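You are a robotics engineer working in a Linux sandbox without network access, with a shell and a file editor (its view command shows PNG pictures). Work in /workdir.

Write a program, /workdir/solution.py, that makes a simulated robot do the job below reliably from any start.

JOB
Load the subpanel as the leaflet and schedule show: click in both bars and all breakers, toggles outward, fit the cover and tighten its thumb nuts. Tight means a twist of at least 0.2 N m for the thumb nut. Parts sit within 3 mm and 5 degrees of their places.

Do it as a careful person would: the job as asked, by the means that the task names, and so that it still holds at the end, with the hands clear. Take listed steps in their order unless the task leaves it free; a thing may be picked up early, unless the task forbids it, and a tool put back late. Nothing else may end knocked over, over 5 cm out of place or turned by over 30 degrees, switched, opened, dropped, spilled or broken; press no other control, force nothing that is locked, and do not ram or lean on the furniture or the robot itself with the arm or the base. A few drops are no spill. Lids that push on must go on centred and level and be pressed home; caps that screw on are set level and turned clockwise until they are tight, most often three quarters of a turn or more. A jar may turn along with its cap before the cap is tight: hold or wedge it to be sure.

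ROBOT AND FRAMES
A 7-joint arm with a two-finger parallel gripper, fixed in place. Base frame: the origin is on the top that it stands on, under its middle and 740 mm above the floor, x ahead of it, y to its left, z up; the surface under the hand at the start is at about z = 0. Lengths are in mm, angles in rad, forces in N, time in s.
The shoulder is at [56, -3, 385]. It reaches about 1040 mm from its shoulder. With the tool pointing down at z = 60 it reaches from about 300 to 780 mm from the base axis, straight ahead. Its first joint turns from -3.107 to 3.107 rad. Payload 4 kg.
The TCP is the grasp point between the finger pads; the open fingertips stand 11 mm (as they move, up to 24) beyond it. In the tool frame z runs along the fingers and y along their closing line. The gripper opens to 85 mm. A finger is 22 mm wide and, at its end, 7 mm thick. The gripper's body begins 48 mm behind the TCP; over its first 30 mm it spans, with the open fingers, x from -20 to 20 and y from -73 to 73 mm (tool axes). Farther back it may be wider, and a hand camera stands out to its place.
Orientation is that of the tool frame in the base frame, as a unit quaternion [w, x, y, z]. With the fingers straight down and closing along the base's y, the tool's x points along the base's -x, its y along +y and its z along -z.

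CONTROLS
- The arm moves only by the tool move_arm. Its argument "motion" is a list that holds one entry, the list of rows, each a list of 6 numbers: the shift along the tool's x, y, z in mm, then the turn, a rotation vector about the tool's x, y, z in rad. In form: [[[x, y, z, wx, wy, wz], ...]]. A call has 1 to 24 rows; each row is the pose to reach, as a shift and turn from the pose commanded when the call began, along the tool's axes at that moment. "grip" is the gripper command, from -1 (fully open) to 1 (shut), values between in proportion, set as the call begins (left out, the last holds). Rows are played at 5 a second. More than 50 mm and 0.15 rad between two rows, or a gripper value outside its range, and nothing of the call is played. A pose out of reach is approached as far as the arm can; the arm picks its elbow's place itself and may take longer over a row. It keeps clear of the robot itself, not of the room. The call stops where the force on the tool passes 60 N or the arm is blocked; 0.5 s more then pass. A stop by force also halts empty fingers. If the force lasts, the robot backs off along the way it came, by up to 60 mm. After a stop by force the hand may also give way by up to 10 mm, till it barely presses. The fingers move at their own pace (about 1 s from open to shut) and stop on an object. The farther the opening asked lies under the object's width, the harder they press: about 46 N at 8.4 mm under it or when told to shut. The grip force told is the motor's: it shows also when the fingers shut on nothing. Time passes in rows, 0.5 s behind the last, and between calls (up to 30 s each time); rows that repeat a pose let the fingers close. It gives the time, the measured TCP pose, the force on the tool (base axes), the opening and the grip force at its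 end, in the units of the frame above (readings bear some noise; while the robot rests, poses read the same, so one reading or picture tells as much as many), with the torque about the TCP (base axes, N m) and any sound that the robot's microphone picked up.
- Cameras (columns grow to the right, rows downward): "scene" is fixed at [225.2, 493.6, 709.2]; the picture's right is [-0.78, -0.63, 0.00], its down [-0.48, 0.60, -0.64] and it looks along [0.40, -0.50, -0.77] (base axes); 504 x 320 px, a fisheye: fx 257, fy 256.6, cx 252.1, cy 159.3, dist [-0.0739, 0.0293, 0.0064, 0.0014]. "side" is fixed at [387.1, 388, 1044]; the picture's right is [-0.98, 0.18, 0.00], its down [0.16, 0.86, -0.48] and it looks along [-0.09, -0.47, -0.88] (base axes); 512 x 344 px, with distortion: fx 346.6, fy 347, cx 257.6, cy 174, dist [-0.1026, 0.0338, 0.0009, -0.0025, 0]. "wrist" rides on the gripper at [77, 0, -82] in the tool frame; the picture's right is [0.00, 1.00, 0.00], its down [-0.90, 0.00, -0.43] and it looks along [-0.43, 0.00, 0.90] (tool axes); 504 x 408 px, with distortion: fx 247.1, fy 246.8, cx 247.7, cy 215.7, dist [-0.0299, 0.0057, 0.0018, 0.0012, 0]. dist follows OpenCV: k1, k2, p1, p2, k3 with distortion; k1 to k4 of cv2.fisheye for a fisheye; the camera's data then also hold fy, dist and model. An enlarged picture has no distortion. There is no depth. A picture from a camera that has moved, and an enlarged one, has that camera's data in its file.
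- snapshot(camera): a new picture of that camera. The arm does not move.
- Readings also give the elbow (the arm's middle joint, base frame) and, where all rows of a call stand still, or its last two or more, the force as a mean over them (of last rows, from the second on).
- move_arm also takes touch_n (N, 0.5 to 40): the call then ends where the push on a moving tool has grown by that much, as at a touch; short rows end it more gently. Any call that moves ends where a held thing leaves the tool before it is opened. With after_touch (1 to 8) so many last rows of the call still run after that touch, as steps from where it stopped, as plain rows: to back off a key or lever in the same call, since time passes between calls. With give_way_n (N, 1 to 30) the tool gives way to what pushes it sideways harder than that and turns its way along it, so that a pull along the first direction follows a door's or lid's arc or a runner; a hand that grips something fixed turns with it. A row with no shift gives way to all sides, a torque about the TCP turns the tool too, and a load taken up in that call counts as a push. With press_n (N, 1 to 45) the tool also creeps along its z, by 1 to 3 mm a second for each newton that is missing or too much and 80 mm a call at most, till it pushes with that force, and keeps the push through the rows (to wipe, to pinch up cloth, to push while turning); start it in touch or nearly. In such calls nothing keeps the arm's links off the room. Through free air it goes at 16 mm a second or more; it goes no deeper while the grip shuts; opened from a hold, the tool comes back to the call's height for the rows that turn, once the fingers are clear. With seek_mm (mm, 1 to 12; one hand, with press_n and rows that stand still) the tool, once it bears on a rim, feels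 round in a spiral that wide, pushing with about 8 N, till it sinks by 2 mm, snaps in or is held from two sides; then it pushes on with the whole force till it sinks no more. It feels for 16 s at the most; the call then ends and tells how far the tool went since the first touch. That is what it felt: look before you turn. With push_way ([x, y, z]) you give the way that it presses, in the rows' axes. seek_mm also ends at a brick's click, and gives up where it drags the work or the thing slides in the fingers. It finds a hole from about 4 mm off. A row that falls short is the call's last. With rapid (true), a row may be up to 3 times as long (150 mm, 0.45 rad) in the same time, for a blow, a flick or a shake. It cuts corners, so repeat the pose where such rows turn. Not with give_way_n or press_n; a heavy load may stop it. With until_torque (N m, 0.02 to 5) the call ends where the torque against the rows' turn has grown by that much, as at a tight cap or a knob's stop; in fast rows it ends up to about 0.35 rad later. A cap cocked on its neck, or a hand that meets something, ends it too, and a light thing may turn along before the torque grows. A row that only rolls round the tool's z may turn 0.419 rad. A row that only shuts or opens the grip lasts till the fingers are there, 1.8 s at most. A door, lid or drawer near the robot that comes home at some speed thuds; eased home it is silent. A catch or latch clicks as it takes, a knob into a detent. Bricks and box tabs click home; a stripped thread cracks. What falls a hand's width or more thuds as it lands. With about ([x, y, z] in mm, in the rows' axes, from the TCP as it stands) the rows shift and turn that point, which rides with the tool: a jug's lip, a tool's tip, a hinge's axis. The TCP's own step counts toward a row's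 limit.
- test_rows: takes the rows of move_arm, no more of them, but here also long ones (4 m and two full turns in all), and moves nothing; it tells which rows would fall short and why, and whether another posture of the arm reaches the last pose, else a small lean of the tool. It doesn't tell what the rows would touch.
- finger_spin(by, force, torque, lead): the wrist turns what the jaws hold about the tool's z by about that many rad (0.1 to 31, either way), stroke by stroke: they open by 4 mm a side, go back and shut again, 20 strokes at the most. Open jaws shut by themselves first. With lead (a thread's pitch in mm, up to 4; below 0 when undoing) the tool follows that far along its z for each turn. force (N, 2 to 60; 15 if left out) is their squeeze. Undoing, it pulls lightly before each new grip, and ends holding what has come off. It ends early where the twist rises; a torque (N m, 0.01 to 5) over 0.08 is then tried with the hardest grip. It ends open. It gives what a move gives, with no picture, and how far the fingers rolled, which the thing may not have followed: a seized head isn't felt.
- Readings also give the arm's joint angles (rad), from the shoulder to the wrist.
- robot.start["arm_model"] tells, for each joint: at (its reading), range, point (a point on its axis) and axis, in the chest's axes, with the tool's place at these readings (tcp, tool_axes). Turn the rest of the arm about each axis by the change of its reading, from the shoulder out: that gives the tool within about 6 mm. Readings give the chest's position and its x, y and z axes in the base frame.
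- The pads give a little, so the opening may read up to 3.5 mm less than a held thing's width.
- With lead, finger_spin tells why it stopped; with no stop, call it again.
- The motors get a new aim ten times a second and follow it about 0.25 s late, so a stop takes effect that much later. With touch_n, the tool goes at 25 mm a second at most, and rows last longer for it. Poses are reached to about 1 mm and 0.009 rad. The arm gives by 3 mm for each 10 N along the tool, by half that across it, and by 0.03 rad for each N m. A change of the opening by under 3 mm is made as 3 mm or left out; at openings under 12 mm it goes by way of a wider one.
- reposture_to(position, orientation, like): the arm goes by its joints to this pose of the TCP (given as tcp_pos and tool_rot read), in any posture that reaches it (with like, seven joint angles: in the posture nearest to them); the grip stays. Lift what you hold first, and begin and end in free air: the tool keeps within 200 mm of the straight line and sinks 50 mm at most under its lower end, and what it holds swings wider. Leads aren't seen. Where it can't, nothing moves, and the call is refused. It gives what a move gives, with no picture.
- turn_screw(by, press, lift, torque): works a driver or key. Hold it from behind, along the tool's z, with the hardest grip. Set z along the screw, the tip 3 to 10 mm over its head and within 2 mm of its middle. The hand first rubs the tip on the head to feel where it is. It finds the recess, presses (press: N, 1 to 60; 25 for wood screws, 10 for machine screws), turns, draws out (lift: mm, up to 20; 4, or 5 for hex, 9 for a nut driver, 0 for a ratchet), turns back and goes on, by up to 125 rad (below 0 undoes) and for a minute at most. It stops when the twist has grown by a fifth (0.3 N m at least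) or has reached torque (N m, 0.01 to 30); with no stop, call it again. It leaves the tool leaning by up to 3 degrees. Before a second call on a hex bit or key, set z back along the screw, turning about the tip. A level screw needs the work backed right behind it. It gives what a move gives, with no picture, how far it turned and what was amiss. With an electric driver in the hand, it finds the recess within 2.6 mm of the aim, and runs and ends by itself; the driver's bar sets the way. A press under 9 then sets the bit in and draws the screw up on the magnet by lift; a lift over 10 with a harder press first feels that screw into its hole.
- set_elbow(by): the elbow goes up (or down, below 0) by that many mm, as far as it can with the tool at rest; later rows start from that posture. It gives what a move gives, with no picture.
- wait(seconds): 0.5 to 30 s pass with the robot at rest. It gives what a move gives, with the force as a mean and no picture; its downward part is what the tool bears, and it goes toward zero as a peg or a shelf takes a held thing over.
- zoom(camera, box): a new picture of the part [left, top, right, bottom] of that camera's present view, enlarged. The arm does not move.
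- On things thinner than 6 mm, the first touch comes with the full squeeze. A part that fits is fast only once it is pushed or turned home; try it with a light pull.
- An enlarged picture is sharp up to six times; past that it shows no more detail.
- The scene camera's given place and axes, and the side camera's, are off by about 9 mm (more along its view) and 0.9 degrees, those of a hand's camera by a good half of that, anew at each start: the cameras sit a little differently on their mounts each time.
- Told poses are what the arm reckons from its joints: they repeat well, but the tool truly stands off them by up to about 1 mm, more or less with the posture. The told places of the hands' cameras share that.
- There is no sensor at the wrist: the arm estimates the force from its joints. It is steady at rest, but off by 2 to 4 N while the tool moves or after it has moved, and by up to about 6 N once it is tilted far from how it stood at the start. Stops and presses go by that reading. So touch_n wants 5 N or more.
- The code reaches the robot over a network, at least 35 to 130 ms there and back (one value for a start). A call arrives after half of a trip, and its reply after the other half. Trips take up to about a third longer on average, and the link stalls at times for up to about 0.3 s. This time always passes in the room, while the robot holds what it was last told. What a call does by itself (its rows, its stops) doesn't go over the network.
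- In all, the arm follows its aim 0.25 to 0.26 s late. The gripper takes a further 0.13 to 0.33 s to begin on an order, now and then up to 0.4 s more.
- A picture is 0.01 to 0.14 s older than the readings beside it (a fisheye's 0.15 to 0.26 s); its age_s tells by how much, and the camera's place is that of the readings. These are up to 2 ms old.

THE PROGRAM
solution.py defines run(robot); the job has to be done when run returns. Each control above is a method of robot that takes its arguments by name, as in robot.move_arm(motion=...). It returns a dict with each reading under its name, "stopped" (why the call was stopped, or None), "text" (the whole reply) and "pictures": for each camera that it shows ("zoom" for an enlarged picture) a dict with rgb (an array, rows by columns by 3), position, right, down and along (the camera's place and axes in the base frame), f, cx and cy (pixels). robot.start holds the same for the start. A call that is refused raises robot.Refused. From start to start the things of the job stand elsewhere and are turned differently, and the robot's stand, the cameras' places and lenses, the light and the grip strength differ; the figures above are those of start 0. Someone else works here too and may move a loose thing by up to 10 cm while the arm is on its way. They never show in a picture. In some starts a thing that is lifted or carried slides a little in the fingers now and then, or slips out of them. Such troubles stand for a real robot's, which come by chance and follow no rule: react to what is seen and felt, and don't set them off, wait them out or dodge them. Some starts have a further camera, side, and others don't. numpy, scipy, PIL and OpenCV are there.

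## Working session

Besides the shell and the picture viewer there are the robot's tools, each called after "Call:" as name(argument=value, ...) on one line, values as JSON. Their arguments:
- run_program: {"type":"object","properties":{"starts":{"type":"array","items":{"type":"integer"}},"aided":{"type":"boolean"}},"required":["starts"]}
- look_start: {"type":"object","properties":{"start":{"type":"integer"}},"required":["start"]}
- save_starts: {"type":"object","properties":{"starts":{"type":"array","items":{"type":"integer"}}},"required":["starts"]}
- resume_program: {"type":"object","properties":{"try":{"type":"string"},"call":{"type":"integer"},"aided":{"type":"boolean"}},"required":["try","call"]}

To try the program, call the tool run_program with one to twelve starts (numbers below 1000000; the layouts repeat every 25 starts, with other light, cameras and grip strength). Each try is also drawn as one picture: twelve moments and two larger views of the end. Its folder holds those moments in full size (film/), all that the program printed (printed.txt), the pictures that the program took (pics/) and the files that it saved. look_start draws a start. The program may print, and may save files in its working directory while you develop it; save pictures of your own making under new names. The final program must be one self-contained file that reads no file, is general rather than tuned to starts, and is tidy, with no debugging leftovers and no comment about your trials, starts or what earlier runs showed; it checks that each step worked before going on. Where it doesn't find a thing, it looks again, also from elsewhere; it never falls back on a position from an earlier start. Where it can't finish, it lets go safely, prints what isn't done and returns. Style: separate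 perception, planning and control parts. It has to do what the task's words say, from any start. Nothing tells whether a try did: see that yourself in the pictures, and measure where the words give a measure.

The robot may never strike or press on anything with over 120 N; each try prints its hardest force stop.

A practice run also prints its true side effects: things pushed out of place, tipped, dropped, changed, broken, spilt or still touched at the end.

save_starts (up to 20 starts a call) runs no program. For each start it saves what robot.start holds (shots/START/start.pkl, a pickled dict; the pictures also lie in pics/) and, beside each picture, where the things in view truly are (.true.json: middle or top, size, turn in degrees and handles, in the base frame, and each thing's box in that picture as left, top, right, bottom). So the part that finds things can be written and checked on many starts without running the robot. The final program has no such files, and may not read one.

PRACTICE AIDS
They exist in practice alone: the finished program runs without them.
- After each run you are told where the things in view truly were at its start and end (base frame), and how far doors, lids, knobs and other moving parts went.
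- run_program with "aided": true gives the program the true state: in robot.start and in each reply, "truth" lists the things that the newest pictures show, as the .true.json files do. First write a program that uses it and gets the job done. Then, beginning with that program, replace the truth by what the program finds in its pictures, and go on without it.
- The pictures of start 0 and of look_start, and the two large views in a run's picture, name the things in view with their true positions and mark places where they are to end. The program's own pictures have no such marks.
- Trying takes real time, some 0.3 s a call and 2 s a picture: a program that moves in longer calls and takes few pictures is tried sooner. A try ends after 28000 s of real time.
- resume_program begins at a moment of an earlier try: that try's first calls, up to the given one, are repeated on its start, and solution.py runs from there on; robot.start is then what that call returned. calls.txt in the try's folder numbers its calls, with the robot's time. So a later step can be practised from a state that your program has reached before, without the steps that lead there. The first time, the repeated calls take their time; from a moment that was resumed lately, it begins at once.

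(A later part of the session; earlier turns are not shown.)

```bash
cd /workdir && wc -l src/*.py dev/*.py && cat src/a_geometry.py src/b_things.py
```

```text
   203 src/a_geometry.py
   302 src/b_things.py
   216 src/c_vision.py
   318 src/d_search.py
   278 src/e_plan.py
   128 src/f_control.py
   368 src/g_job.py
    51 dev/ba.py
    10 dev/build.py
     1 dev/cfg.py
    29 dev/d.py
    83 dev/efit.py
    18 dev/g_br.py
    17 dev/g_br2.py
    20 dev/g_c.py
    20 dev/g_c2.py
    22 dev/g_pan2.py
    21 dev/g_panel.py
    30 dev/geo.py
    98 dev/harness.py
    25 dev/kin0.py
    22 dev/layouts.py
   137 dev/lib.py
    12 dev/mos.py
    52 dev/pcal.py
    12 dev/t1.py
     9 dev/t_b2.py
    14 dev/t_b3.py
    10 dev/t_b4.py
    16 dev/t_big.py
    34 dev/t_board.py
    12 dev/t_cal.py
    26 dev/t_col.py
    18 dev/t_fail.py
    13 dev/t_hand.py
    27 dev/t_id.py
    29 dev/t_plan.py
     6 dev/t_ring.py
    12 dev/t_route.py
    18 dev/t_scene.py
    26 dev/t_small.py
     4 dev/tail.py
    17 dev/tri.py
    17 dev/x1.py
  2801 total
"""Loads the subpanel: both bars, twelve breakers, the cover and its two thumb nuts.

The file has five parts: geometry, the job's things, perception, planning and control.
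Lengths are in mm. A pose is a 4 x 4 matrix in the base frame unless said otherwise.
"""
import itertools
from dataclasses import dataclass, field
from functools import lru_cache

import cv2
import numpy as np
from scipy.sparse.csgraph import dijkstra
from scipy.spatial.transform import Rotation

# ======================================================================================
# Geometry
# ======================================================================================

X, Y, Z = np.eye(3)
SAME = np.eye(4)


def unit(v):
    v = np.asarray(v, float)
    return v / (np.linalg.norm(v, axis=-1, keepdims=True) + 1e-12)


def shift(*offset):
    pose = np.eye(4)
    pose[:3, 3] = np.ravel(offset)
    return pose


def twist(rotvec):
    pose = np.eye(4)
    pose[:3, :3] = cv2.Rodrigues(np.asarray(rotvec, float))[0]
    return pose


def turn(axis, degrees):
    return twist(unit(axis) * np.radians(degrees))


def frame(origin, x_axis, z_axis):
    """The pose with this z axis whose x axis is as near to the given one as can be."""
    z = unit(z_axis)
    x = unit(x_axis - z * np.dot(x_axis, z))
    pose = shift(origin)
    pose[:3, :3] = np.column_stack([x, np.cross(z, x), z])
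    return pose


def about(point, motion):
    """The motion carried out about a point instead of the origin."""
    return shift(point) @ motion @ shift(-np.asarray(point))


def inverse(pose):
    return np.linalg.inv(pose)


def apply(pose, points):
    return np.asarray(points, float) @ pose[:3, :3].T + pose[:3, 3]


def rotvec(pose):
    return Rotation.from_matrix(pose[..., :3, :3]).as_rotvec()


def difference(a, b):
    """Distance (mm) and angle (degrees) between two poses."""
    return np.linalg.norm(a[:3, 3] - b[:3, 3]), np.degrees(np.linalg.norm(rotvec(inverse(a) @ b)))


def blend(a, b, share):
    pose = a @ twist(share * rotvec(inverse(a) @ b))
    pose[:3, 3] = a[:3, 3] + share * (b[:3, 3] - a[:3, 3])
    return pose


def heading(degrees):
    return np.array([np.cos(np.radians(degrees)), np.sin(np.radians(degrees)), 0.0])


def bearing(v):
    return np.degrees(np.arctan2(v[1], v[0]))


CUBE = np.array(list(itertools.product((-1.0, 1.0), repeat=3)))


class Boxes:
    """A solid made of boxes, each with its middle, half sizes and axes."""

    def __init__(self, middle=(), half=(), axes=None):
        self.middle = np.reshape(middle, (-1, 3)).astype(float)
        self.half = np.reshape(half, (-1, 3)).astype(float)
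        self.axes = np.tile(np.eye(3), (len(self), 1, 1)) if axes is None else axes

    def __len__(self):
        return len(self.middle)

    def __getitem__(self, which):
        return Boxes(self.middle[which], self.half[which], self.axes[which].reshape(-1, 3, 3))

    def __add__(self, other):
        return Boxes(np.vstack([self.middle, other.middle]), np.vstack([self.half, other.half]),
                     np.vstack([self.axes, other.axes]))

    def at(self, pose):
        return Boxes(apply(pose, self.middle), self.half, pose[:3, :3] @ self.axes)

    def grown(self, margin):
        return Boxes(self.middle, self.half + margin, self.axes)

    def corners(self):
        offsets = (CUBE * self.half[:, None]) @ self.axes.transpose(0, 2, 1)
        return (self.middle[:, None] + offsets).reshape(-1, 3)

    def faces(self, share):
        """Nine points on the middle part of each face, and the face's normal at each."""
        spots = np.array([np.roll([side, a, b], axis) for axis in range(3) for side in (-1, 1)
                          for a in (-share, 0, share) for b in (-share, 0, share)])
        normals = np.trunc(spots) @ self.axes.transpose(0, 2, 1)
        points = self.middle[:, None] + (spots * self.half[:, None]) @ self.axes.transpose(0, 2, 1) + 0.2 * normals
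        return points.reshape(-1, 3), normals.reshape(-1, 3)

    def local(self, points):
        """Points (p, 3) in each box's own frame: (boxes, 3, p)."""
        return self.axes.transpose(0, 2, 1) @ (points.T - self.middle[..., None])

    def distance(self, points):
        """Distance of each point from each box: (boxes, p)."""
        return np.linalg.norm(np.maximum(abs(self.local(points)) - self.half[..., None], 0), axis=1)

    def pierced(self, starts, ends):
        """How far along each line it last leaves the solid, as a share of the line; 0 if it misses."""
        start = self.local(starts)
        way = self.local(ends) - start + 1e-9
        centre, spread = -start / way, self.half[..., None] / abs(way)
        enter, leave = (centre - spread).max(1), (centre + spread).min(1)
        return np.where((enter < leave) & (enter < 1), leave, 0).max(0, initial=0)

    def hide(self, points, eye):
        """Tells for each point whether the solid lies between it and the eye."""
        return self.pierced(points, eye[None]) > 0

    def top(self, points):
        """How high the solid reaches above each point."""
        return 2000 * self.pierced(points, points + 2000 * Z)

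    def gaps(self, poses, other, enough=30.0):
        """Gap of this solid at each pose to another solid, up to `enough`; below 0 they overlap."""
        poses = np.reshape(poses, (-1, 4, 4))
        result = np.full(len(poses), float(enough))
        middle = self.middle @ poses[:, :3, :3].transpose(0, 2, 1) + poses[:, None, :3, 3]
        reach = np.linalg.norm(self.half, axis=1) + enough
        low, high = (middle - reach[:, None]).min((0, 1)), (middle + reach[:, None]).max((0, 1))
        extent = (abs(other.axes) @ other.half[:, :, None])[..., 0]
        other = other[((other.middle + extent > low) & (other.middle - extent < high)).all(1)]
        if not len(other):
            return result
        near = other.distance(middle.reshape(-1, 3)).reshape(len(other), len(poses), -1) < reach
        j, n, i = np.nonzero(near)
        back = other.axes[j].transpose(0, 2, 1)
        offset = (back @ (middle[n, i] - other.middle[j])[..., None])[..., 0]
        axes = back @ poses[n, :3, :3] @ self.axes[i]
        np.minimum.at(result, n, separation(offset, axes, self.half[i], other.half[j], enough))
        return result


def separation(offset, axes, half, fixed_half, enough):
    """Separating-axis gap of pairs of boxes; the first is given in the frame of the second."""
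    size = abs(axes)
    gap = np.maximum(
        (abs(offset) - fixed_half - np.einsum('nij,nj->ni', size, half)).max(1),
        (abs(np.einsum('nij,ni->nj', axes, offset)) - half - np.einsum('nij,ni->nj', size, fixed_half)).max(1))
    close = gap < enough
    t, r, s, a, b = offset[close, :, None], axes[close], size[close], fixed_half[close, :, None], half[close, None]
    p, q = [1, 2, 0], [2, 0, 1]
    crossed = (abs(t[:, q] * r[:, p] - t[:, p] * r[:, q]) - a[:, p] * s[:, q] - a[:, q] * s[:, p]
               - b[:, :, p] * s[:, :, q] - b[:, :, q] * s[:, :, p])
    sine = np.sqrt(np.maximum(1 - r * r, 1e-9))
    gap[close] = np.maximum(gap[close], np.where(sine > 0.05, crossed / sine, -np.inf).max((1, 2)))
    return gap


def box(x, y, z):
    """One box from its three spans; a single number stands for a span about zero."""
    spans = np.array([(-s, s) if np.isscalar(s) else s for s in (x, y, z)], float)
    return Boxes(spans.mean(1), abs(spans[:, 1] - spans[:, 0]) / 2)


def solid(*parts):
    return sum(parts, Boxes())


def mirrored(boxes, axis):
    """The solid together with its mirror image across the plane normal to an axis."""
    flip = np.diag(1 - 2 * axis)
    return boxes + Boxes(boxes.middle @ flip, boxes.half, flip @ boxes.axes @ flip)


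# ======================================================================================
# The robot's and the job's things
# ======================================================================================

FULL_OPENING = 85.0
CAMERA_ON_TOOL = frame([76.9, 0, -81.4], Y, np.array([-0.4303, 0, 0.9027]))


def fingertip(opening):
    """How far the fingertips stand beyond the TCP: they swing forward as they close."""
    return np.sqrt(57.5 ** 2 - (opening / 2 - 5.5) ** 2) - 33.2


def link(a, b, half_width, half_thickness):
    """A finger link between two (y, z) points of the tool frame."""
    a, b = np.array([0, *a]), np.array([0, *b])
    return box(half_width, half_thickness, np.linalg.norm(b - a) / 2).at(frame((a + b) / 2, X, b - a))


@lru_cache(maxsize=None)
def fingers(opening):
    pad, tip = opening / 2, fingertip(opening)
    swing = np.arccos((pad - 5.5) / 57.5) - 0.98
    knuckle = (30.6 + 31.8 * np.cos(swing), 31.8 * np.sin(swing) - 83.3)
    return mirrored(solid(
        box(11, (pad, pad + 7.5), (tip - 15, tip)),
        box(11, (pad, pad + 13), (tip - 38, tip - 15)),
        box(14, (pad + 1, pad + 15), (tip - 52, tip - 37)),
        link((pad + 8, tip - 42), (pad + 30, tip - 51), 14, 7),
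        link((13, -78), (pad + 8, tip - 44), 20, 6),
        link((pad + 26, tip - 51), knuckle, 14, 7),
        box(14, (25, knuckle[0] + 7), (-95, knuckle[1] + 5))), Y)


@lru_cache(maxsize=None)
def hand(opening):
    """Fingers, palm, camera and wrist in the tool frame."""
    return fingers(opening) + solid(box(30, 38, (-90, -64)), box(39, 39, (-150, -90)), box(42, 42, (-350, -150)),
                                    box((35, 102), 26, (-135, -70)), box((35, 85), 46, (-185, -145)))


class Shape:
    """A solid with points along the edges that a camera can see on it. `warm` is the part of
    it that is copper or yellow; the rest is some shade of grey."""

    def __init__(self, body, step, bevel=0.0, rings=(), drawn=None, warm=Boxes()):
        self.body, self.warm = body, warm
        self.drawn = body if drawn is None else drawn
        corners = body.corners()
        self.low, self.high = corners.min(0), corners.max(0)
        self.middle, self.radius = (self.low + self.high) / 2, np.linalg.norm(self.high - self.low) / 2
        rows = [self.box_edges(step, bevel)] + [self.ring_edge(step, *ring) for ring in rings]
        self.sharp, self.points, self.tangents = (np.vstack(column) for column in zip(*rows))

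    def box_edges(self, step, bevel):
        rows = []
        for middle, half, axes in zip(self.drawn.middle, self.drawn.half, self.drawn.axes):
            for along, s, t in itertools.product(range(3), (-1, 1), (-1, 1)):
                count = int(2 * (half[along] - 1) / step + 0.6)
                u, v = s * axes[:, along - 1], t * axes[:, along - 2]
                for k in range(count):
                    run = (half[along] - 1) * ((2 * k + 1) / count - 1)
                    rows.append([middle + run * axes[:, along] + half[along - 1] * u + half[along - 2] * v,
                                 axes[:, along], u, v])
        point, tangent, u, v = np.reshape(rows, (-1, 4, 3)).transpose(1, 0, 2)
        filled = sum((self.drawn.distance(point + 0.2 * (s * u + t * v)) == 0).any(0).astype(int)
                     for s, t in itertools.product((-1, 1), (-1, 1)))
        rounded = point - bevel * (u + v) * (filled == 1)[:, None]
        keep = filled % 2 == 1
        return point[keep], rounded[keep], tangent[keep]

    @staticmethod
    def ring_edge(step, middle, radius):
        angle = np.linspace(0, 2 * np.pi, max(8, int(2 * np.pi * radius / step)), endpoint=False)
        point = middle + radius * np.column_stack([np.cos(angle), np.sin(angle), 0 * angle])
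        return point, point, np.column_stack([-np.sin(angle), np.cos(angle), 0 * angle])


# The panel's frame: x to the right, y to the back where the lugs are, origin under its middle.
PITCH, COLUMN, SLOT_FLOOR = 25.4, 41.5, 14.0
BAR_COLUMN, BAR_FLOOR = 113.0, 38.0
STUD, STUD_TOP, COVER_SEAT = 107.0, 84.0, 66.0


def bar_holder(x, half_length):
    lips = mirrored(mirrored(box((7.7, 10.2), (20, half_length + 3.1), (BAR_FLOOR, 41.7)), X)
                    + box(7.7, (half_length + 0.7, half_length + 3.1), (BAR_FLOOR, 41.7)), Y)
    return (box(10.2, half_length + 3.1, (4, BAR_FLOOR)) + lips).at(shift(x, 0, 0))


def panel_shape():
    walls = mirrored(box((142.3, 144.8), 124.8, (4, 65.6)), X) + mirrored(box(142.3, (122.3, 124.8), (4, 65.6)), Y)
    slots = solid(box(84, 91, (4, SLOT_FLOOR)), mirrored(box((80.3, 84), 90, (SLOT_FLOOR, 21.4)), X),
                  *[box(80.3, (k * PITCH - 1, k * PITCH + 1), (SLOT_FLOOR, 18.8)) for k in np.arange(-3.5, 4)])
    bus = box(2.4, 89.5, (SLOT_FLOOR, 25.4))
    body = solid(box(144.8, 124.8, (0, 4)), walls, slots, bus, bar_holder(-BAR_COLUMN, 70),
                 bar_holder(BAR_COLUMN, 45), mirrored(box((27.3, 52.3), (98, 115), (4, 29)), X))
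    studs = mirrored(box(5.5, (STUD - 5.5, STUD + 5.5), (4, COVER_SEAT))
                     + box(3, (STUD - 3, STUD + 3), (COVER_SEAT, STUD_TOP)), Y)
    return Shape(body + studs + mirrored(box((33, 47), (100, 114), (29, 35)), X), step=9, drawn=body, warm=bus)


def cover_shape():
    plate = solid(mirrored(box((64.1, 145), 125, (0, 2)), X), mirrored(box(64.1, (91, 125), (0, 2)), Y),
                  box(19.1, 91, (0, 2)))
    holes = [(np.array([0, side * STUD, 2.0]), 3.9) for side in (-1, 1)]
    return Shape(plate + box(8, 66, (2, 18)), step=8, rings=holes, drawn=plate)


def breaker_shape(poles):
    """Origin under its middle; the toggle sits toward +x, which is to face outward."""
    half = poles * PITCH / 2 - 0.3
    body = solid(box(38, half - 1.4, (0, 5.4)), box(38, half, (5.4, 44)), box(21, half, (44, 58)),
                 box((1.2, 13.9), half - 4.3, (58, 68)))
    return Shape(body, step=4, bevel=0.35)


def bar_shape(length, copper):
    """Origin under its middle, long along y, the screws on top."""
    body = box(7, length / 2, (0, 17))
    return Shape(body + box(3, length / 2 - 7, (17, 18)), step=4, bevel=0.15, drawn=body,
                 warm=body if copper else Boxes())


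def nut_shape():
    body = solid(*[box(12.4, 3.4, (0, 14)).at(turn(Z, angle)) for angle in range(0, 180, 30)])
    return Shape(body, step=2.5, drawn=Boxes(), rings=[(14 * Z, 12.7), (0 * Z, 12.7), (14 * Z, 3.2)], warm=body)


def board_shape(width, span, lean, foot, printed):
    """A sheet that leans back from its foot, which is the origin, with printed fields."""
    sheet = box(width / 2, span, (-3, 0)).at(turn(X, 90 - lean))
    fields = solid(*[box(across, up, (0, 0.3)) for across, up in printed]).at(turn(X, 90 - lean))
    return Shape(sheet + foot, step=10, drawn=sheet + fields)


PANEL, COVER, NUT = panel_shape(), cover_shape(), nut_shape()
SINGLE, DOUBLE = breaker_shape(1), breaker_shape(2)
LONG_BAR, SHORT_BAR = bar_shape(140, copper=False), bar_shape(90, copper=True)
LEAFLET = board_shape(420, (8, 308), 30, box(210, (5, 190), (0, 8)), [(200, (102, 189))])
SCHEDULE_BOARD = board_shape(220, (15, 315), 25, box(80, (-8, 70), (0, 20)),
                             [((-99, -5), (66, 121)), ((-99, -5), (150, 231)),
                              ((5, 99), (39, 66)), ((5, 99), (94, 176))])
STAND = solid(box((-90, 121), (-130, 216), (67, 101)), box(22, 22, (101, 1200)).at(shift(-55, 161, 0)),
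              *[box(127, 34, (0, 67)).at(turn(Z, angle)) for angle in range(0, 180, 30)],
              box(50, 50, (101, 440)).at(shift(60, 0, 0)))
PANEL_HULL = box(144.8, 124.8, (0, 65.6))
# The work keeps within this far of the panel, which stands in the middle of the worktop.
FENCE = mirrored(box((670, 2000), 2000, (0, 1200)), X) + mirrored(box(670, (540, 2000), (0, 1200)), Y)


def resting(shape, tip):
    """The pose in which the shape, tipped over like this, lies on the table above the origin."""
    corners = apply(tip, shape.body.corners())
    middle = (corners.min(0) + corners.max(0)) / 2
    return shift(-middle[0], -middle[1], -corners[:, 2].min()) @ tip


@dataclass(eq=False)
class Grip:
    pose: np.ndarray        # of the tool, in the part's frame
    width: float
    drawback: float = 0.0

    def opening(self, in_panel=False):
        """How far the fingers stand open to come to the part and to leave it."""
        return int(min(self.width + (6 if in_panel else 12), FULL_OPENING))


def pinches(closing, width, toward_hand, tip, drawback=0.0):
    """The two grips, one for each side of the camera, that put the fingertips' middle at `tip`."""
    return [Grip(frame(tip + fingertip(width) * toward_hand, side * np.cross(closing, toward_hand), -toward_hand),
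                 width, drawback) for side in (1, -1)]


def sine_cosine(degrees):
    return np.sin(np.radians(degrees)), np.cos(np.radians(degrees))


def breaker_grips(shape):
    """By the ends of the raised block, either within its width, to go in beside a neighbour, or
    clear of the table when it lies on its side; or else by the body or a shoulder."""
    half, grips = shape.high[1], pinches(X, 42, Z, 45.7 * Z)
    for side, angle in itertools.product((-1, 1), (8, 15, 22, 30, 37)):
        sin, cos = sine_cosine(angle)
        across = min(0, half - 1.7 - 11 * cos - 12.3 * sin / cos)
        grips += pinches(X, 42, side * sin * Y + cos * Z, side * across * Y + (45.7 + 11 * sin) * Z, 0.5 * sin * cos)
    for side, angle in itertools.product((-1, 1), range(0, 136, 15)):
        sin, cos = sine_cosine(angle)
        across = max(3.5 - half + 11 * abs(cos), half - 25)
        if 15 <= angle <= 105:
            tip = side * across * Y + (45.7 + 11 * sin + 1.3 * max(0, -cos) * (half - across)) * Z
            grips += pinches(X, 42, side * sin * Y + cos * Z, tip, 0.5 * abs(cos))
        grips += pinches(X, 76, side * sin * Y + cos * Z, side * across * Y + 26 * Z, 0.8)
        grips += pinches(Y, 2 * half, side * sin * X + cos * Z, 12 * side * sin * X + (26 + 10 * cos) * Z, 0.8)
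    for side, end, angle in itertools.product((-1, 1), (-1, 1), range(0, 76, 15)):
        sin, cos = sine_cosine(angle)
        tip = end * (23 + 11 * cos) * X + side * max(3.5 - half + 11 * sin, half - 25) * Y + 22 * Z
        grips += pinches(Z, 44, end * sin * X + side * cos * Y, tip, 1.2)
    return grips


def bar_grips(shape):
    """By the sides, which fits into the holder, or by top and bottom."""
    grips, end = [], shape.high[1] - 12
    for angle, along in itertools.product(range(-60, 61, 15), (-end, -16, 0, 16, end)):
        sin, cos = sine_cosine(angle)
        rise, drawback = 11 * abs(sin), 0.6 * sin ** 2 + abs(along) / 40
        grips += pinches(X, 14, sin * Y + cos * Z, (along - 4 * sin) * Y + (4.5 + rise) * Z, drawback)
        for side in (-1, 1):
            tip = (along - 4 * sin) * Y + side * (rise - 4.5) * X + 9 * Z
            grips += pinches(Z, 18, sin * Y + side * cos * X, tip, drawback)
    return grips


def tilted_grips(width, height, tilts, yaws):
    """Grips from above across x, the fingertips' lowest corner at this height."""
    grips = []
    for tilt, yaw in itertools.product(tilts, yaws):
        (sin, cos), spin = sine_cosine(tilt), turn(Z, yaw)
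        tip = -4 * sin * Y + (height + 11 * abs(sin)) * Z
        grips += pinches(apply(spin, X), width, apply(spin, sin * Y + cos * Z), apply(spin, tip), 2 * sin ** 2)
    return grips


@dataclass(eq=False)
class Model:
    """A shape of part: the ways it can lie (upright first), be gripped, and be turned in its place."""
    shape: Shape
    tips: list
    grips: list
    yaws: tuple = (0,)

    @property
    def rests(self):
        return [resting(self.shape, tip) for tip in self.tips]


BREAKER_TIPS = [SAME, turn(X, 90), turn(X, -90), turn(Y, 90), turn(Y, -90)]
BAR_TIPS = [SAME, turn(Y, 90), turn(X, 90), turn(X, -90), turn(Y, 180)]
ONE_POLE, TWO_POLE = (Model(shape, BREAKER_TIPS, breaker_grips(shape)) for shape in (SINGLE, DOUBLE))
LONG, SHORT = (Model(shape, BAR_TIPS, bar_grips(shape), (0, 180)) for shape in (LONG_BAR, SHORT_BAR))
PLATE = Model(COVER, [SAME], tilted_grips(16, 4.5, range(-40, 41, 10), [0]), (0, 180))
KNOB = Model(NUT, [SAME], tilted_grips(25, 2.5, range(-40, 41, 10), range(0, 180, 30)), range(0, 360, 30))
BREAKERS, BARS = (ONE_POLE, TWO_POLE), (LONG, SHORT)
MODELS = (PLATE, *BREAKERS, *BARS, KNOB)


@dataclass(eq=False)
class Kind:
    """A kind of part. Breakers differ in how light the body is against the table, and in the
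    toggle's shade against the body."""
    name: str
    model: Model
    lightness: float = None
    toggle: tuple = None


DRYER = Kind('dryer breaker', TWO_POLE, -0.55, (0.12, -0.05, 0.3))
RANGE = Kind('range breaker', TWO_POLE, 0.13, (-0.32, 0.97, -0.04))
FIFTEEN = Kind('15 A breaker', ONE_POLE, -0.55, (0.21, -0.49, -0.08))
TWENTY = Kind('20 A breaker', ONE_POLE, 0.13, (-0.45, 0.74, -0.29))
GROUND_FAULT = Kind('ground fault breaker', ONE_POLE, 0.5, (-1.3, 0.0, 0.0))
ARC_FAULT = Kind('arc fault breaker', ONE_POLE, 0.5, (-0.76, -0.14, -0.23))
NEUTRAL_BAR, GROUND_BAR = Kind('neutral bar', LONG), Kind('ground bar', SHORT)
PANEL_COVER, THUMB_NUT = Kind('cover', PLATE), Kind('thumb nut', KNOB)
KINDS = [DRYER, RANGE, FIFTEEN, TWENTY, GROUND_FAULT, ARC_FAULT, NEUTRAL_BAR, GROUND_BAR, PANEL_COVER, THUMB_NUT]


@dataclass(eq=False)
class Place:
    """Where a part belongs, in the panel's frame."""
    kind: Kind
    pose: np.ndarray
    where: str


def column(name, side, kinds):
    """The places of one column of the schedule, from the lugs to the front, toggles outward."""
    places, edge = [], 3.5 * PITCH
    for number, kind in enumerate(kinds, 1):
        width = PITCH * (2 if kind.model is TWO_POLE else 1)
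        pose = shift(side * COLUMN, edge - width / 2, SLOT_FLOOR) @ turn(Z, 90 - 90 * side)
        places.append(Place(kind, pose, f'{name} column, place {number}'))
        edge -= width
    return places


# In the leaflet's order.
PLACES = [Place(NEUTRAL_BAR, shift(-BAR_COLUMN, 0, BAR_FLOOR), 'left holder'),
          Place(GROUND_BAR, shift(BAR_COLUMN, 0, BAR_FLOOR), 'right holder'),
          *column('left', -1, [DRYER, FIFTEEN, GROUND_FAULT, FIFTEEN, FIFTEEN, GROUND_FAULT]),
          *column('right', 1, [TWENTY, ARC_FAULT, TWENTY, RANGE, ARC_FAULT, TWENTY]),
          Place(PANEL_COVER, shift(0, 0, COVER_SEAT), 'on the studs'),
          Place(THUMB_NUT, shift(0, STUD, COVER_SEAT + 2), 'back stud'),
          Place(THUMB_NUT, shift(0, -STUD, COVER_SEAT + 2), 'front stud')]



# What shows of the loaded panel through the cover.
LOADED = Shape(solid(*(place.kind.model.shape.body.at(place.pose) for place in PLACES if place.kind.model in BREAKERS)),
               step=5, bevel=0.35, rings=[(np.array([0, side * STUD, STUD_TOP]), 3.0) for side in (-1, 1)])
```

```bash
cd /workdir && cat src/e_plan.py
```

```text
# ======================================================================================
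# Planning: the arm's reach and its routes
# ======================================================================================

SHOULDER = np.array([60.0, 0.0, 384.8])
UPPER_ARM, FOREARM, WRIST = 420.8, 314.3, 309.5
NEAREST, FARTHEST = 252.0, 715.0        # the wrist's centre from the shoulder
DOWN = turn(Y, 180) @ turn(Z, 180)      # fingers down, camera ahead
TABLE = box(2000, 2000, (-50, -1))


class Setback(Exception):
    """A step can't be done, or didn't work, as things stand."""


class Missing(Setback):
    """A part is nowhere to be seen."""


class Posture:
    """How the arm stands, with its elbow up, for each of many poses of the tool."""

    def __init__(self, tools):
        tools = np.reshape(tools, (-1, 4, 4))
        self.wrist = tools[:, :3, 3] - WRIST * tools[:, :3, 2]
        arm = self.wrist - SHOULDER
        self.span = np.linalg.norm(arm, axis=1)
        bend = np.arccos(np.clip((self.span ** 2 - UPPER_ARM ** 2 - FOREARM ** 2) / (2 * UPPER_ARM * FOREARM), -1, 1))
        lean = np.arccos(arm[:, 2] / self.span) - np.arctan2(FOREARM * np.sin(bend), UPPER_ARM + FOREARM * np.cos(bend))
        self.swing = np.arctan2(arm[:, 1], arm[:, 0])
        forearm = Rotation.from_euler('ZY', np.column_stack([self.swing, lean + bend])).as_matrix()
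        self.elbow = self.wrist - FOREARM * forearm[:, :, 2]
        m = forearm.transpose(0, 2, 1) @ tools[:, :3, :3] * [-1, -1, 1]
        self.flex = np.arccos(np.clip(m[:, 2, 2], -1, 1)) * np.where(m[:, 0, 2] < 0, -1, 1)
        self.roll = -np.arctan2(m[:, 1, 0] - m[:, 0, 1], m[:, 0, 0] + m[:, 1, 1])
        self.wring = -np.arctan(m[:, 1, 2] / (m[:, 0, 2] + 1e-9)) * np.minimum(1, abs(self.flex) / 0.4)
        self.joints = np.column_stack([self.swing, lean, 0 * lean, bend, self.wring, self.flex, self.roll - self.wring])

    @property
    def reachable(self):
        return ((self.span > NEAREST - 1) & (self.span < FARTHEST + 1) & (abs(self.swing) < 2.6) & (abs(self.flex) < 1.9)
                & (abs(self.roll) < 2.8) & (abs(self.roll - self.wring) < 2.8))

    @property
    def strain(self):
        """Grows toward the joints' ends; infinite beyond them."""
        ends = (np.maximum(abs(self.joints[:, 6]) - 1.5, 0) ** 2 / 3 + np.maximum(abs(self.wring) - 0.6, 0) ** 2
                + np.maximum(NEAREST + 15 - self.span, 0) / 50 + np.maximum(self.span - FARTHEST + 40, 0) / 80)
        return np.where(self.reachable, ends, np.inf)

    def forearm_gap(self, obstacles):
        points = np.linspace(self.wrist, self.elbow, 5).reshape(-1, 3)
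        tall = obstacles[obstacles.middle[:, 2] + np.linalg.norm(obstacles.half, axis=1) > 150]
        return tall.distance(points).min(0, initial=1e3).reshape(5, -1).min(0) - 50


def within_reach(tools):
    """The tool's poses, each moved outward or inward just as far as the arm needs."""
    arm = tools[:, :3, 3] - WRIST * tools[:, :3, 2] - SHOULDER
    out = np.linalg.norm(arm[:, :2], axis=1)
    least, most = (np.sqrt(np.maximum(span ** 2 - arm[:, 2] ** 2, 0)) for span in (NEAREST, FARTHEST))
    tools = tools.copy()
    tools[:, :2, 3] += unit(arm[:, :2]) * (np.clip(out, np.maximum(least, 150), most) - out)[:, None]
    return tools


def coordinates(tool):
    """A pose as swing, distance and height of the wrist, tilt against the upright, and roll."""
    wrist = tool[:3, 3] - WRIST * tool[:3, 2] - SHOULDER
    swing = np.arctan2(wrist[1], wrist[0])
    local = twist(-swing * Z) @ tool
    tilt = unit(np.cross(-Z, local[:3, 2])) * np.arccos(np.clip(-local[2, 2], -1, 1))
    roll = np.radians(bearing((twist(-tilt) @ local)[:3, 0]))
    return np.r_[swing, apply(twist(-swing * Z), tool[:3, 3] - SHOULDER), tilt[:2], roll]


def sweep(start, end, count):
    """Poses from one set of coordinates to another, both included."""
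    steps = np.linspace(start, end, count)
    swing = Rotation.from_rotvec(np.outer(steps[:, 0], Z))
    tilt = Rotation.from_rotvec(np.pad(steps[:, 4:6], ((0, 0), (0, 1))))
    tools = np.tile(SAME, (count, 1, 1))
    tools[:, :3, :3] = (swing * tilt * Rotation.from_rotvec(np.outer(steps[:, 6], Z))).as_matrix() @ DOWN[:3, :3]
    tools[:, :3, 3] = swing.apply(steps[:, 1:4]) + SHOULDER
    return tools


def travel(start, end):
    """About how far the hand goes between coordinates, with turns counted as ways too."""
    change = (end - start) * [450, 1, 1, 1, 330, 330, 200]
    return np.linalg.norm(change, axis=-1)


def plan_route(start, goal, body, obstacles):
    """Poses that take the hand, whose solid is `body`, clear of everything; and its gap at each."""
    obstacles = obstacles + TABLE
    ends = np.array([start, goal])
    end_gaps = np.minimum(body.gaps(ends, obstacles), 20) - 1.5

    def leg(a, b):
        wanted = sweep(a, b, int(travel(a, b) / 9) + 2)
        tools = within_reach(wanted)
        offsets = np.linalg.norm(tools[:, None, :3, 3] - ends[:, :3, 3], axis=2)
        tools[offsets.min(1) < 1] = wanted[offsets.min(1) < 1]
        posture, gaps = Posture(tools), body.gaps(tools, obstacles, 40)
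        needed = np.minimum((end_gaps + 0.2 * np.maximum(offsets - 10, 0)).min(1), 20)
        fine = ((posture.reachable | (offsets[:, 0] < 25)).all() and (abs(np.diff(posture.wring)) < 1.2).all()
                and (gaps >= needed).all() and (posture.forearm_gap(obstacles) > 10).all())
        return (tools, gaps) if fine else None

    nodes = [coordinates(start), coordinates(goal)]
    for tool in (start, goal):
        offsets = [height * Z for height in (30, 70, 120, 190, 280)] + [-80 * tool[:3, 2], -160 * tool[:3, 2]]
        offsets += [110 * heading(angle) + height * Z for angle in range(0, 360, 60) for height in (20, 90)]
        stops = [coordinates(via) for via in within_reach(np.array([shift(offset) @ tool for offset in offsets]))]
        nodes += stops + [stop * [1, 1, 1, 1, 0, 0, 1] for stop in stops[1:5]] + [stops[4] * [1, 1, 1, 1, 0, 0, 0]]
    nodes = np.array(nodes)
    lengths = travel(nodes[:, None], nodes[None]) + 25
    stuck = [k for k in range(2, len(nodes)) if leg(nodes[k], nodes[k]) is None]
    lengths[stuck], lengths[:, stuck] = np.inf, np.inf
    legs = {}
    for _ in range(400):
        costs, before = dijkstra(lengths, indices=1, return_predecessors=True)
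        if np.isinf(costs[0]):
            break
        node, route = 0, []
        while node != 1:
            pair = node, before[node]
            if pair not in legs:
                legs[pair] = leg(nodes[node], nodes[before[node]])
            if legs[pair] is None:
                lengths[pair] = lengths[pair[::-1]] = np.inf
                break
            route.append(legs[pair])
            node = before[node]
        else:
            return route
    raise Setback('no clear route')


def camera_poses(target, toward_eye, distance):
    """Poses of the tool that show the target from that side, in the picture's part beyond the fingers."""
    ahead = frame(target + distance * toward_eye, X, -toward_eye)
    return np.array([ahead @ turn(Z, roll) @ turn(X, -8) @ inverse(CAMERA_ON_TOOL) for roll in range(0, 360, 20)])


def plan_lookout(targets, sides, distance, start, opening, obstacles, blockers):
    """The tool's best pose for a picture of these points; `sides` are (way to the eye, drawback)."""
    middle, best, here = targets.mean(0), (np.inf, None), coordinates(start)
    for toward_eye, drawback in sides:
        tools = camera_poses(middle, toward_eye, distance)
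        posture = Posture(tools)
        cost = (drawback + posture.strain + 4 * blockers.hide(targets, middle + distance * toward_eye).mean()
                + travel(here, np.array([coordinates(tool) for tool in tools])) / 800)
        if cost.min() < best[0]:
            gaps = np.minimum(hand(opening).gaps(tools, obstacles + TABLE), posture.forearm_gap(obstacles))
            cost[gaps < 25] = np.inf
            best = min(best, (cost.min(), tools[cost.argmin()]), key=lambda pair: pair[0])
    if best[1] is None:
        raise Setback('no place to look from')
    return best[1]


def slanted(degrees, toward):
    return np.cos(np.radians(degrees)) * Z + np.sin(np.radians(degrees)) * unit(toward)


def facing(normal):
    """Sides from which to look at a face."""
    return [(slanted(slant, heading(bearing(normal) + aside)), abs(slant - 50) / 40 + abs(aside) / 40)
            for slant in (30, 40, 50, 60) for aside in (-40, -20, 0, 20, 40)] if abs(normal[2]) < 0.5 else FROM_ABOVE


FROM_ABOVE = [(Z, 0.0)] + [(slanted(slant, heading(angle)), slant / 40) for slant in (18, 36) for angle in range(0, 360, 45)]


# ======================================================================================
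# Planning: grips, and setting a part down on the way to turn it over
# ======================================================================================

APPROACH = 35.0     # the hand comes to a grip, and leaves it, along the fingers over this distance


def grip_costs(poses, grips, obstacles, in_panel=False):
    """How awkward each grip is on the part at each pose; infinite where it can't be taken."""
    poses = np.reshape(poses, (-1, 4, 4))
    tools = poses[:, None] @ np.array([grip.pose for grip in grips])
    backed = tools @ shift(-APPROACH * Z)
    costs = (Posture(tools).strain + np.where(Posture(backed).span > NEAREST - 4, 0, np.inf)).reshape(len(poses), -1)
    costs += np.array([grip.drawback for grip in grips]) + 1.2 * (1 + tools[..., 2, 2])
    costs[tools[..., 2, 2] > 0.05] = np.inf
    obstacles = obstacles + TABLE
    for width in {grip.width for grip in grips}:
        mine = np.array([grip.width == width for grip in grips])
        opening = grips[mine.argmax()].opening(in_panel)
        for body, where in ((fingers(int(width)), tools), (hand(opening), tools), (hand(opening), backed)):
            chosen = np.isfinite(costs) & mine
            if chosen.any():
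                gaps = body.gaps(where[chosen], obstacles, 12)
                costs[chosen] += np.where(gaps > (1 if in_panel else 2), (12 - gaps) / 30, np.inf)
    chosen = np.isfinite(costs)
    if chosen.any():
        costs[chosen] += np.where(Posture(tools[chosen]).forearm_gap(obstacles) > 15, 0, np.inf)
    return costs


def free_spots(scene, part, count=5):
    """Roomy spots on the table, within easy reach and not far out of the part's way."""
    grid = np.array([(x, y, 0) for x in range(-520, 521, 20) for y in range(-280, 341, 20)])
    spots = apply(scene.panel, grid)
    room = scene.solids(without=part).distance(spots + 10 * Z).min(0)
    out = np.linalg.norm(spots[:, :2] - SHOULDER[:2], axis=1)
    detour = sum(np.linalg.norm(spots - point, axis=1) for point in (part.middle, scene.panel[:3, 3]))
    cost = detour / 400 + np.maximum(abs(out - 450) - 60, 0) / 50 + np.maximum(130 - room, 0) / 30
    cost[(room < 62) | (abs(np.arctan2(spots[:, 1], spots[:, 0] - SHOULDER[0])) > 2.1)] = np.inf
    chosen = []
    while len(chosen) < count and np.isfinite(cost.min()):
        chosen.append((spots[cost.argmin()], cost.min()))
        cost[np.linalg.norm(spots - chosen[-1][0], axis=1) < 90] = np.inf
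    return chosen


class Transfer:
    """The cheapest chain of grips and stops on the table that takes a part to its place."""
    STOP = 2.0

    def __init__(self, scene, part, place):
        self.model, self.obstacles = part.model, scene.solids(without=part)
        self.goals = [scene.panel @ place.pose @ turn(Z, yaw) for yaw in part.model.yaws]
        stops = [(shift(spot) @ turn(Z, yaw) @ rest, cost / 3) for spot, cost in free_spots(scene, part)
                 for rest in part.model.rests[:4 if part.model in BARS else 3] for yaw in range(0, 360, 30)]
        stops = [(pose, cost) for pose, cost in stops if part.model.shape.body.gaps(pose, self.obstacles)[0] > 10]
        self.poses = np.array(self.goals + [pose for pose, _ in stops])
        self.costs = self.costs_at_targets(self.model.grips)
        toll = np.array([0.0] * len(self.goals) + [self.STOP + cost for _, cost in stops])
        self.remaining = np.where(toll > 0, np.inf, 0)
        for _ in range(4):
            self.once_held = (self.costs + self.remaining[:, None]).min(0)
            self.remaining = np.where(toll > 0, toll + (self.costs + self.once_held).min(1), 0)

    def costs_at_targets(self, grips):
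        unfit = [0 if self.model not in BREAKERS or grip.width == 42 else np.inf for grip in grips]
        return np.vstack([grip_costs(self.goals, grips, self.obstacles, in_panel=True) + unfit,
                          grip_costs(self.poses[len(self.goals):], grips, self.obstacles)])

    def grips(self, pose):
        """The grips that can be taken on the part at this pose with what they cost in all, best first."""
        costs = grip_costs(pose, self.model.grips, self.obstacles)[0] + self.once_held
        return [(self.model.grips[k], costs[k]) for k in np.argsort(costs) if np.isfinite(costs[k])]

    def targets(self, grip, held):
        """Where to take the part, which is now held like this, best first, and whether that is its place."""
        distance, angle = difference(grip.pose, held.pose)
        costs = self.costs_at_targets([grip if distance < 3 and angle < 4 else held])[:, 0] + self.remaining
        return [(self.poses[k], k < len(self.goals)) for k in np.argsort(costs) if np.isfinite(costs[k])]




def longest_stroke(nut, grip, obstacles):
    """The yaw of the grip on the nut from which it can be turned farthest clockwise, and how far."""
    yaws = np.arange(360, -360, -10)
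    tools = np.array([nut @ turn(Z, yaw) @ grip.pose for yaw in yaws])
    posture, best, run = Posture(tools), (0, 0), 0
    free = posture.reachable & (hand(grip.opening()).gaps(tools, obstacles) > 1.5) & (posture.forearm_gap(obstacles) > 15)
    for k in range(1, len(yaws)):
        run = run + 10 if free[k - 1] and free[k] and abs(posture.wring[k] - posture.wring[k - 1]) < 0.7 else 0
        best = max(best, (run, yaws[k] + run))
    return best[::-1]


def plan_strokes(nut, obstacles):
    """The grip at which each stroke on a nut begins, and the stroke's length in degrees."""
    options = [(grip, *longest_stroke(nut, grip, obstacles)) for grip in tilted_grips(25, 3.5, range(0, 41, 5), [0])]
    grip, yaw, length = max(options, key=lambda option: min(option[2], 290) / (1 + 2 * option[0].drawback))
    if length < 30:
        raise Setback('there is no room to turn the nut')
    return Grip(turn(Z, yaw) @ grip.pose, grip.width), min(length, 290)
```

```bash
cd /workdir && cat src/f_control.py
```

```text
# ======================================================================================
# Control: the arm, its fingers and its camera
# ======================================================================================

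class Slipped(Setback):
    """The part has left the fingers."""


def spaced(tools, steps):
    """Rows along a path of poses, `steps` mm apart; a turn counts by how far it swings the wrist."""
    tools = np.asarray(tools)
    moves = np.linalg.norm(np.diff(tools[:, :3, 3], axis=0), axis=1)
    turns = np.linalg.norm(rotvec(inverse(tools[:-1]) @ tools[1:]), axis=1)
    progress = np.r_[0, np.cumsum(np.maximum(moves, 330 * turns) / steps + 1e-6)]
    marks = np.interp(np.linspace(0, progress[-1], int(progress[-1]) + 2)[1:], progress, np.arange(len(tools)))
    return [blend(tools[int(mark)], tools[int(np.ceil(mark))], mark % 1) for mark in marks]


class Arm:
    """Moves the tool and keeps the latest readings. `aim` is the pose last commanded."""
    STIFFNESS = np.array([6.0, 6.0, 2.9])       # N for each mm that the arm gives, along the tool's axes

    def __init__(self, robot):
        self.robot, self.mount = robot, SAME
        self.held, self.snapped = None, False       # the grip on the part in hand; whether a snap was heard
        self.read(robot.start)
        self.aim, self.camera_offsets = self.tool, []
        self.lens = self.view(robot.start['pictures']['wrist'])

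    def read(self, reply):
        self.tool = shift(reply['tcp_pos'])
        self.tool[:3, :3] = Rotation.from_quat(np.roll(reply['tool_rot'], -1)).as_matrix()
        self.force, self.torque = np.array(reply['ft_force']), np.array(reply['torque'])
        self.opening, self.joints = reply['opening'], np.array(reply['joint angles'])
        self.snapped |= 'snap' in reply['text'] or 'click' in reply['text']

    def view(self, picture):
        """A picture as a view, with the camera's told place brought in line with the tool's."""
        told = frame(picture['position'], np.array(picture['right']), picture['along'])
        self.camera_offsets.append(told[:3, 3] - (self.tool @ CAMERA_ON_TOOL)[:3, 3])
        return View(picture, shift(-np.median(self.camera_offsets, axis=0)) @ told, self.opening, self.mount)

    def look(self, points=None, margin=12.0):
        """A picture of the hand camera: the whole view, or enlarged round some points."""
        if points is None:
            return self.view(self.robot.snapshot(camera='wrist')['pictures']['wrist'])
        self.lens.told = self.tool @ CAMERA_ON_TOOL
        self.lens.remount(self.mount)
        size, pixels = self.lens.size, self.lens.project(points)
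        low, high = np.clip(pixels.min(0), 0, size), np.clip(pixels.max(0), 0, size)
        half = size / 2 * np.clip(((high - low + 2 * margin / self.lens.grain(points.mean(0))) / size).max(), 0.17, 0.95)
        middle = np.clip((low + high) / 2, half, size - half)
        return self.view(self.robot.zoom(camera='wrist', box=np.r_[middle - half, middle + half].tolist())['pictures']['zoom'])

    def play(self, tools, **options):
        """Takes the tool through these poses, one row each. Tells why it stopped early, if it did."""
        tools = np.array(tools)
        while len(tools):
            steps = inverse(self.aim) @ tools[:24]
            rows = np.hstack([steps[:, :3, 3], rotvec(steps)])
            rows = rows[np.cumsum(np.linalg.norm(rows[:, 3:], axis=1) > 2.65) <= 1]
            reply = self.robot.move_arm(motion=[rows.tolist()], **options)
            self.read(reply)
            self.aim, tools = tools[len(rows) - 1], tools[len(rows):]
            distance, angle = difference(self.aim, self.tool)
            if reply['stopped'] or distance > 2.5 or angle > 1.5:
                self.aim = self.tool
            elif abs(self.force).max() < 8:
                self.aim = blend(self.aim, self.tool, 0.25)
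            if self.held and reply['stopped'] and not options:
                self.read(self.robot.wait(seconds=0.5))
            if self.held and self.opening < self.held.width - 6:
                raise Slipped('it slipped out of the fingers')
            if reply['stopped'] or 'out of reach' in reply['text']:
                return reply['stopped'] or 'out of reach'
        return None

    def follow(self, route, **options):
        """Goes along a planned route, more slowly where there is little room."""
        rows, last = [], self.aim
        for tools, gaps in route:
            rows += spaced([last, *tools[1:]], np.clip(1.2 * np.minimum(gaps[1:], gaps[:-1]), 12, 45))
            last = rows[-1]
            rows += [last] * int(gaps[-1] < 40)
        stop = self.play(rows, **options)
        if stop:
            raise Setback(f'the arm was held up on its way: {stop}')

    def slide(self, goal, step=15.0, **options):
        """Goes straight to a pose."""
        return self.play(spaced([self.aim, goal], step), **options)

    def settle(self, goal):
        """Goes straight to a pose nearby, and works off what the arm falls short."""
        self.slide(goal)
        for _ in range(3):
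            distance, angle = difference(goal, self.tool)
            if distance < 0.45 and angle < 0.35 or distance > 4:
                break
            self.slide(self.aim @ inverse(self.tool) @ goal)

    def touch(self, goal, force=8.0):
        """Goes gently toward a pose; returns how far short of it something stopped the tool."""
        self.slide(goal, 3.0, touch_n=force)
        return difference(goal, self.tool)[0]

    def press(self, force, **options):
        """Pushes straight down with this force."""
        self.play([self.aim] * 5, press_n=force, push_way=(-self.aim[2, :3]).tolist(), **options)

    def ease(self, weight=0.0):
        """Takes back what the arm has given under a push, so that it rests without strain."""
        for _ in range(4):
            force = self.force + weight * Z
            if np.linalg.norm(force) < 6:
                break
            self.slide(self.aim @ shift(force @ self.tool[:3, :3] / self.STIFFNESS))
        self.aim = self.tool

    def set_fingers(self, opening):
        self.held = None
        if abs(opening - self.opening) > 2:
            self.play([self.aim], grip=float(1 - 2 * opening / FULL_OPENING))

    def back_off(self, distance=APPROACH):
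        self.slide(self.aim @ shift(-distance * Z))
```

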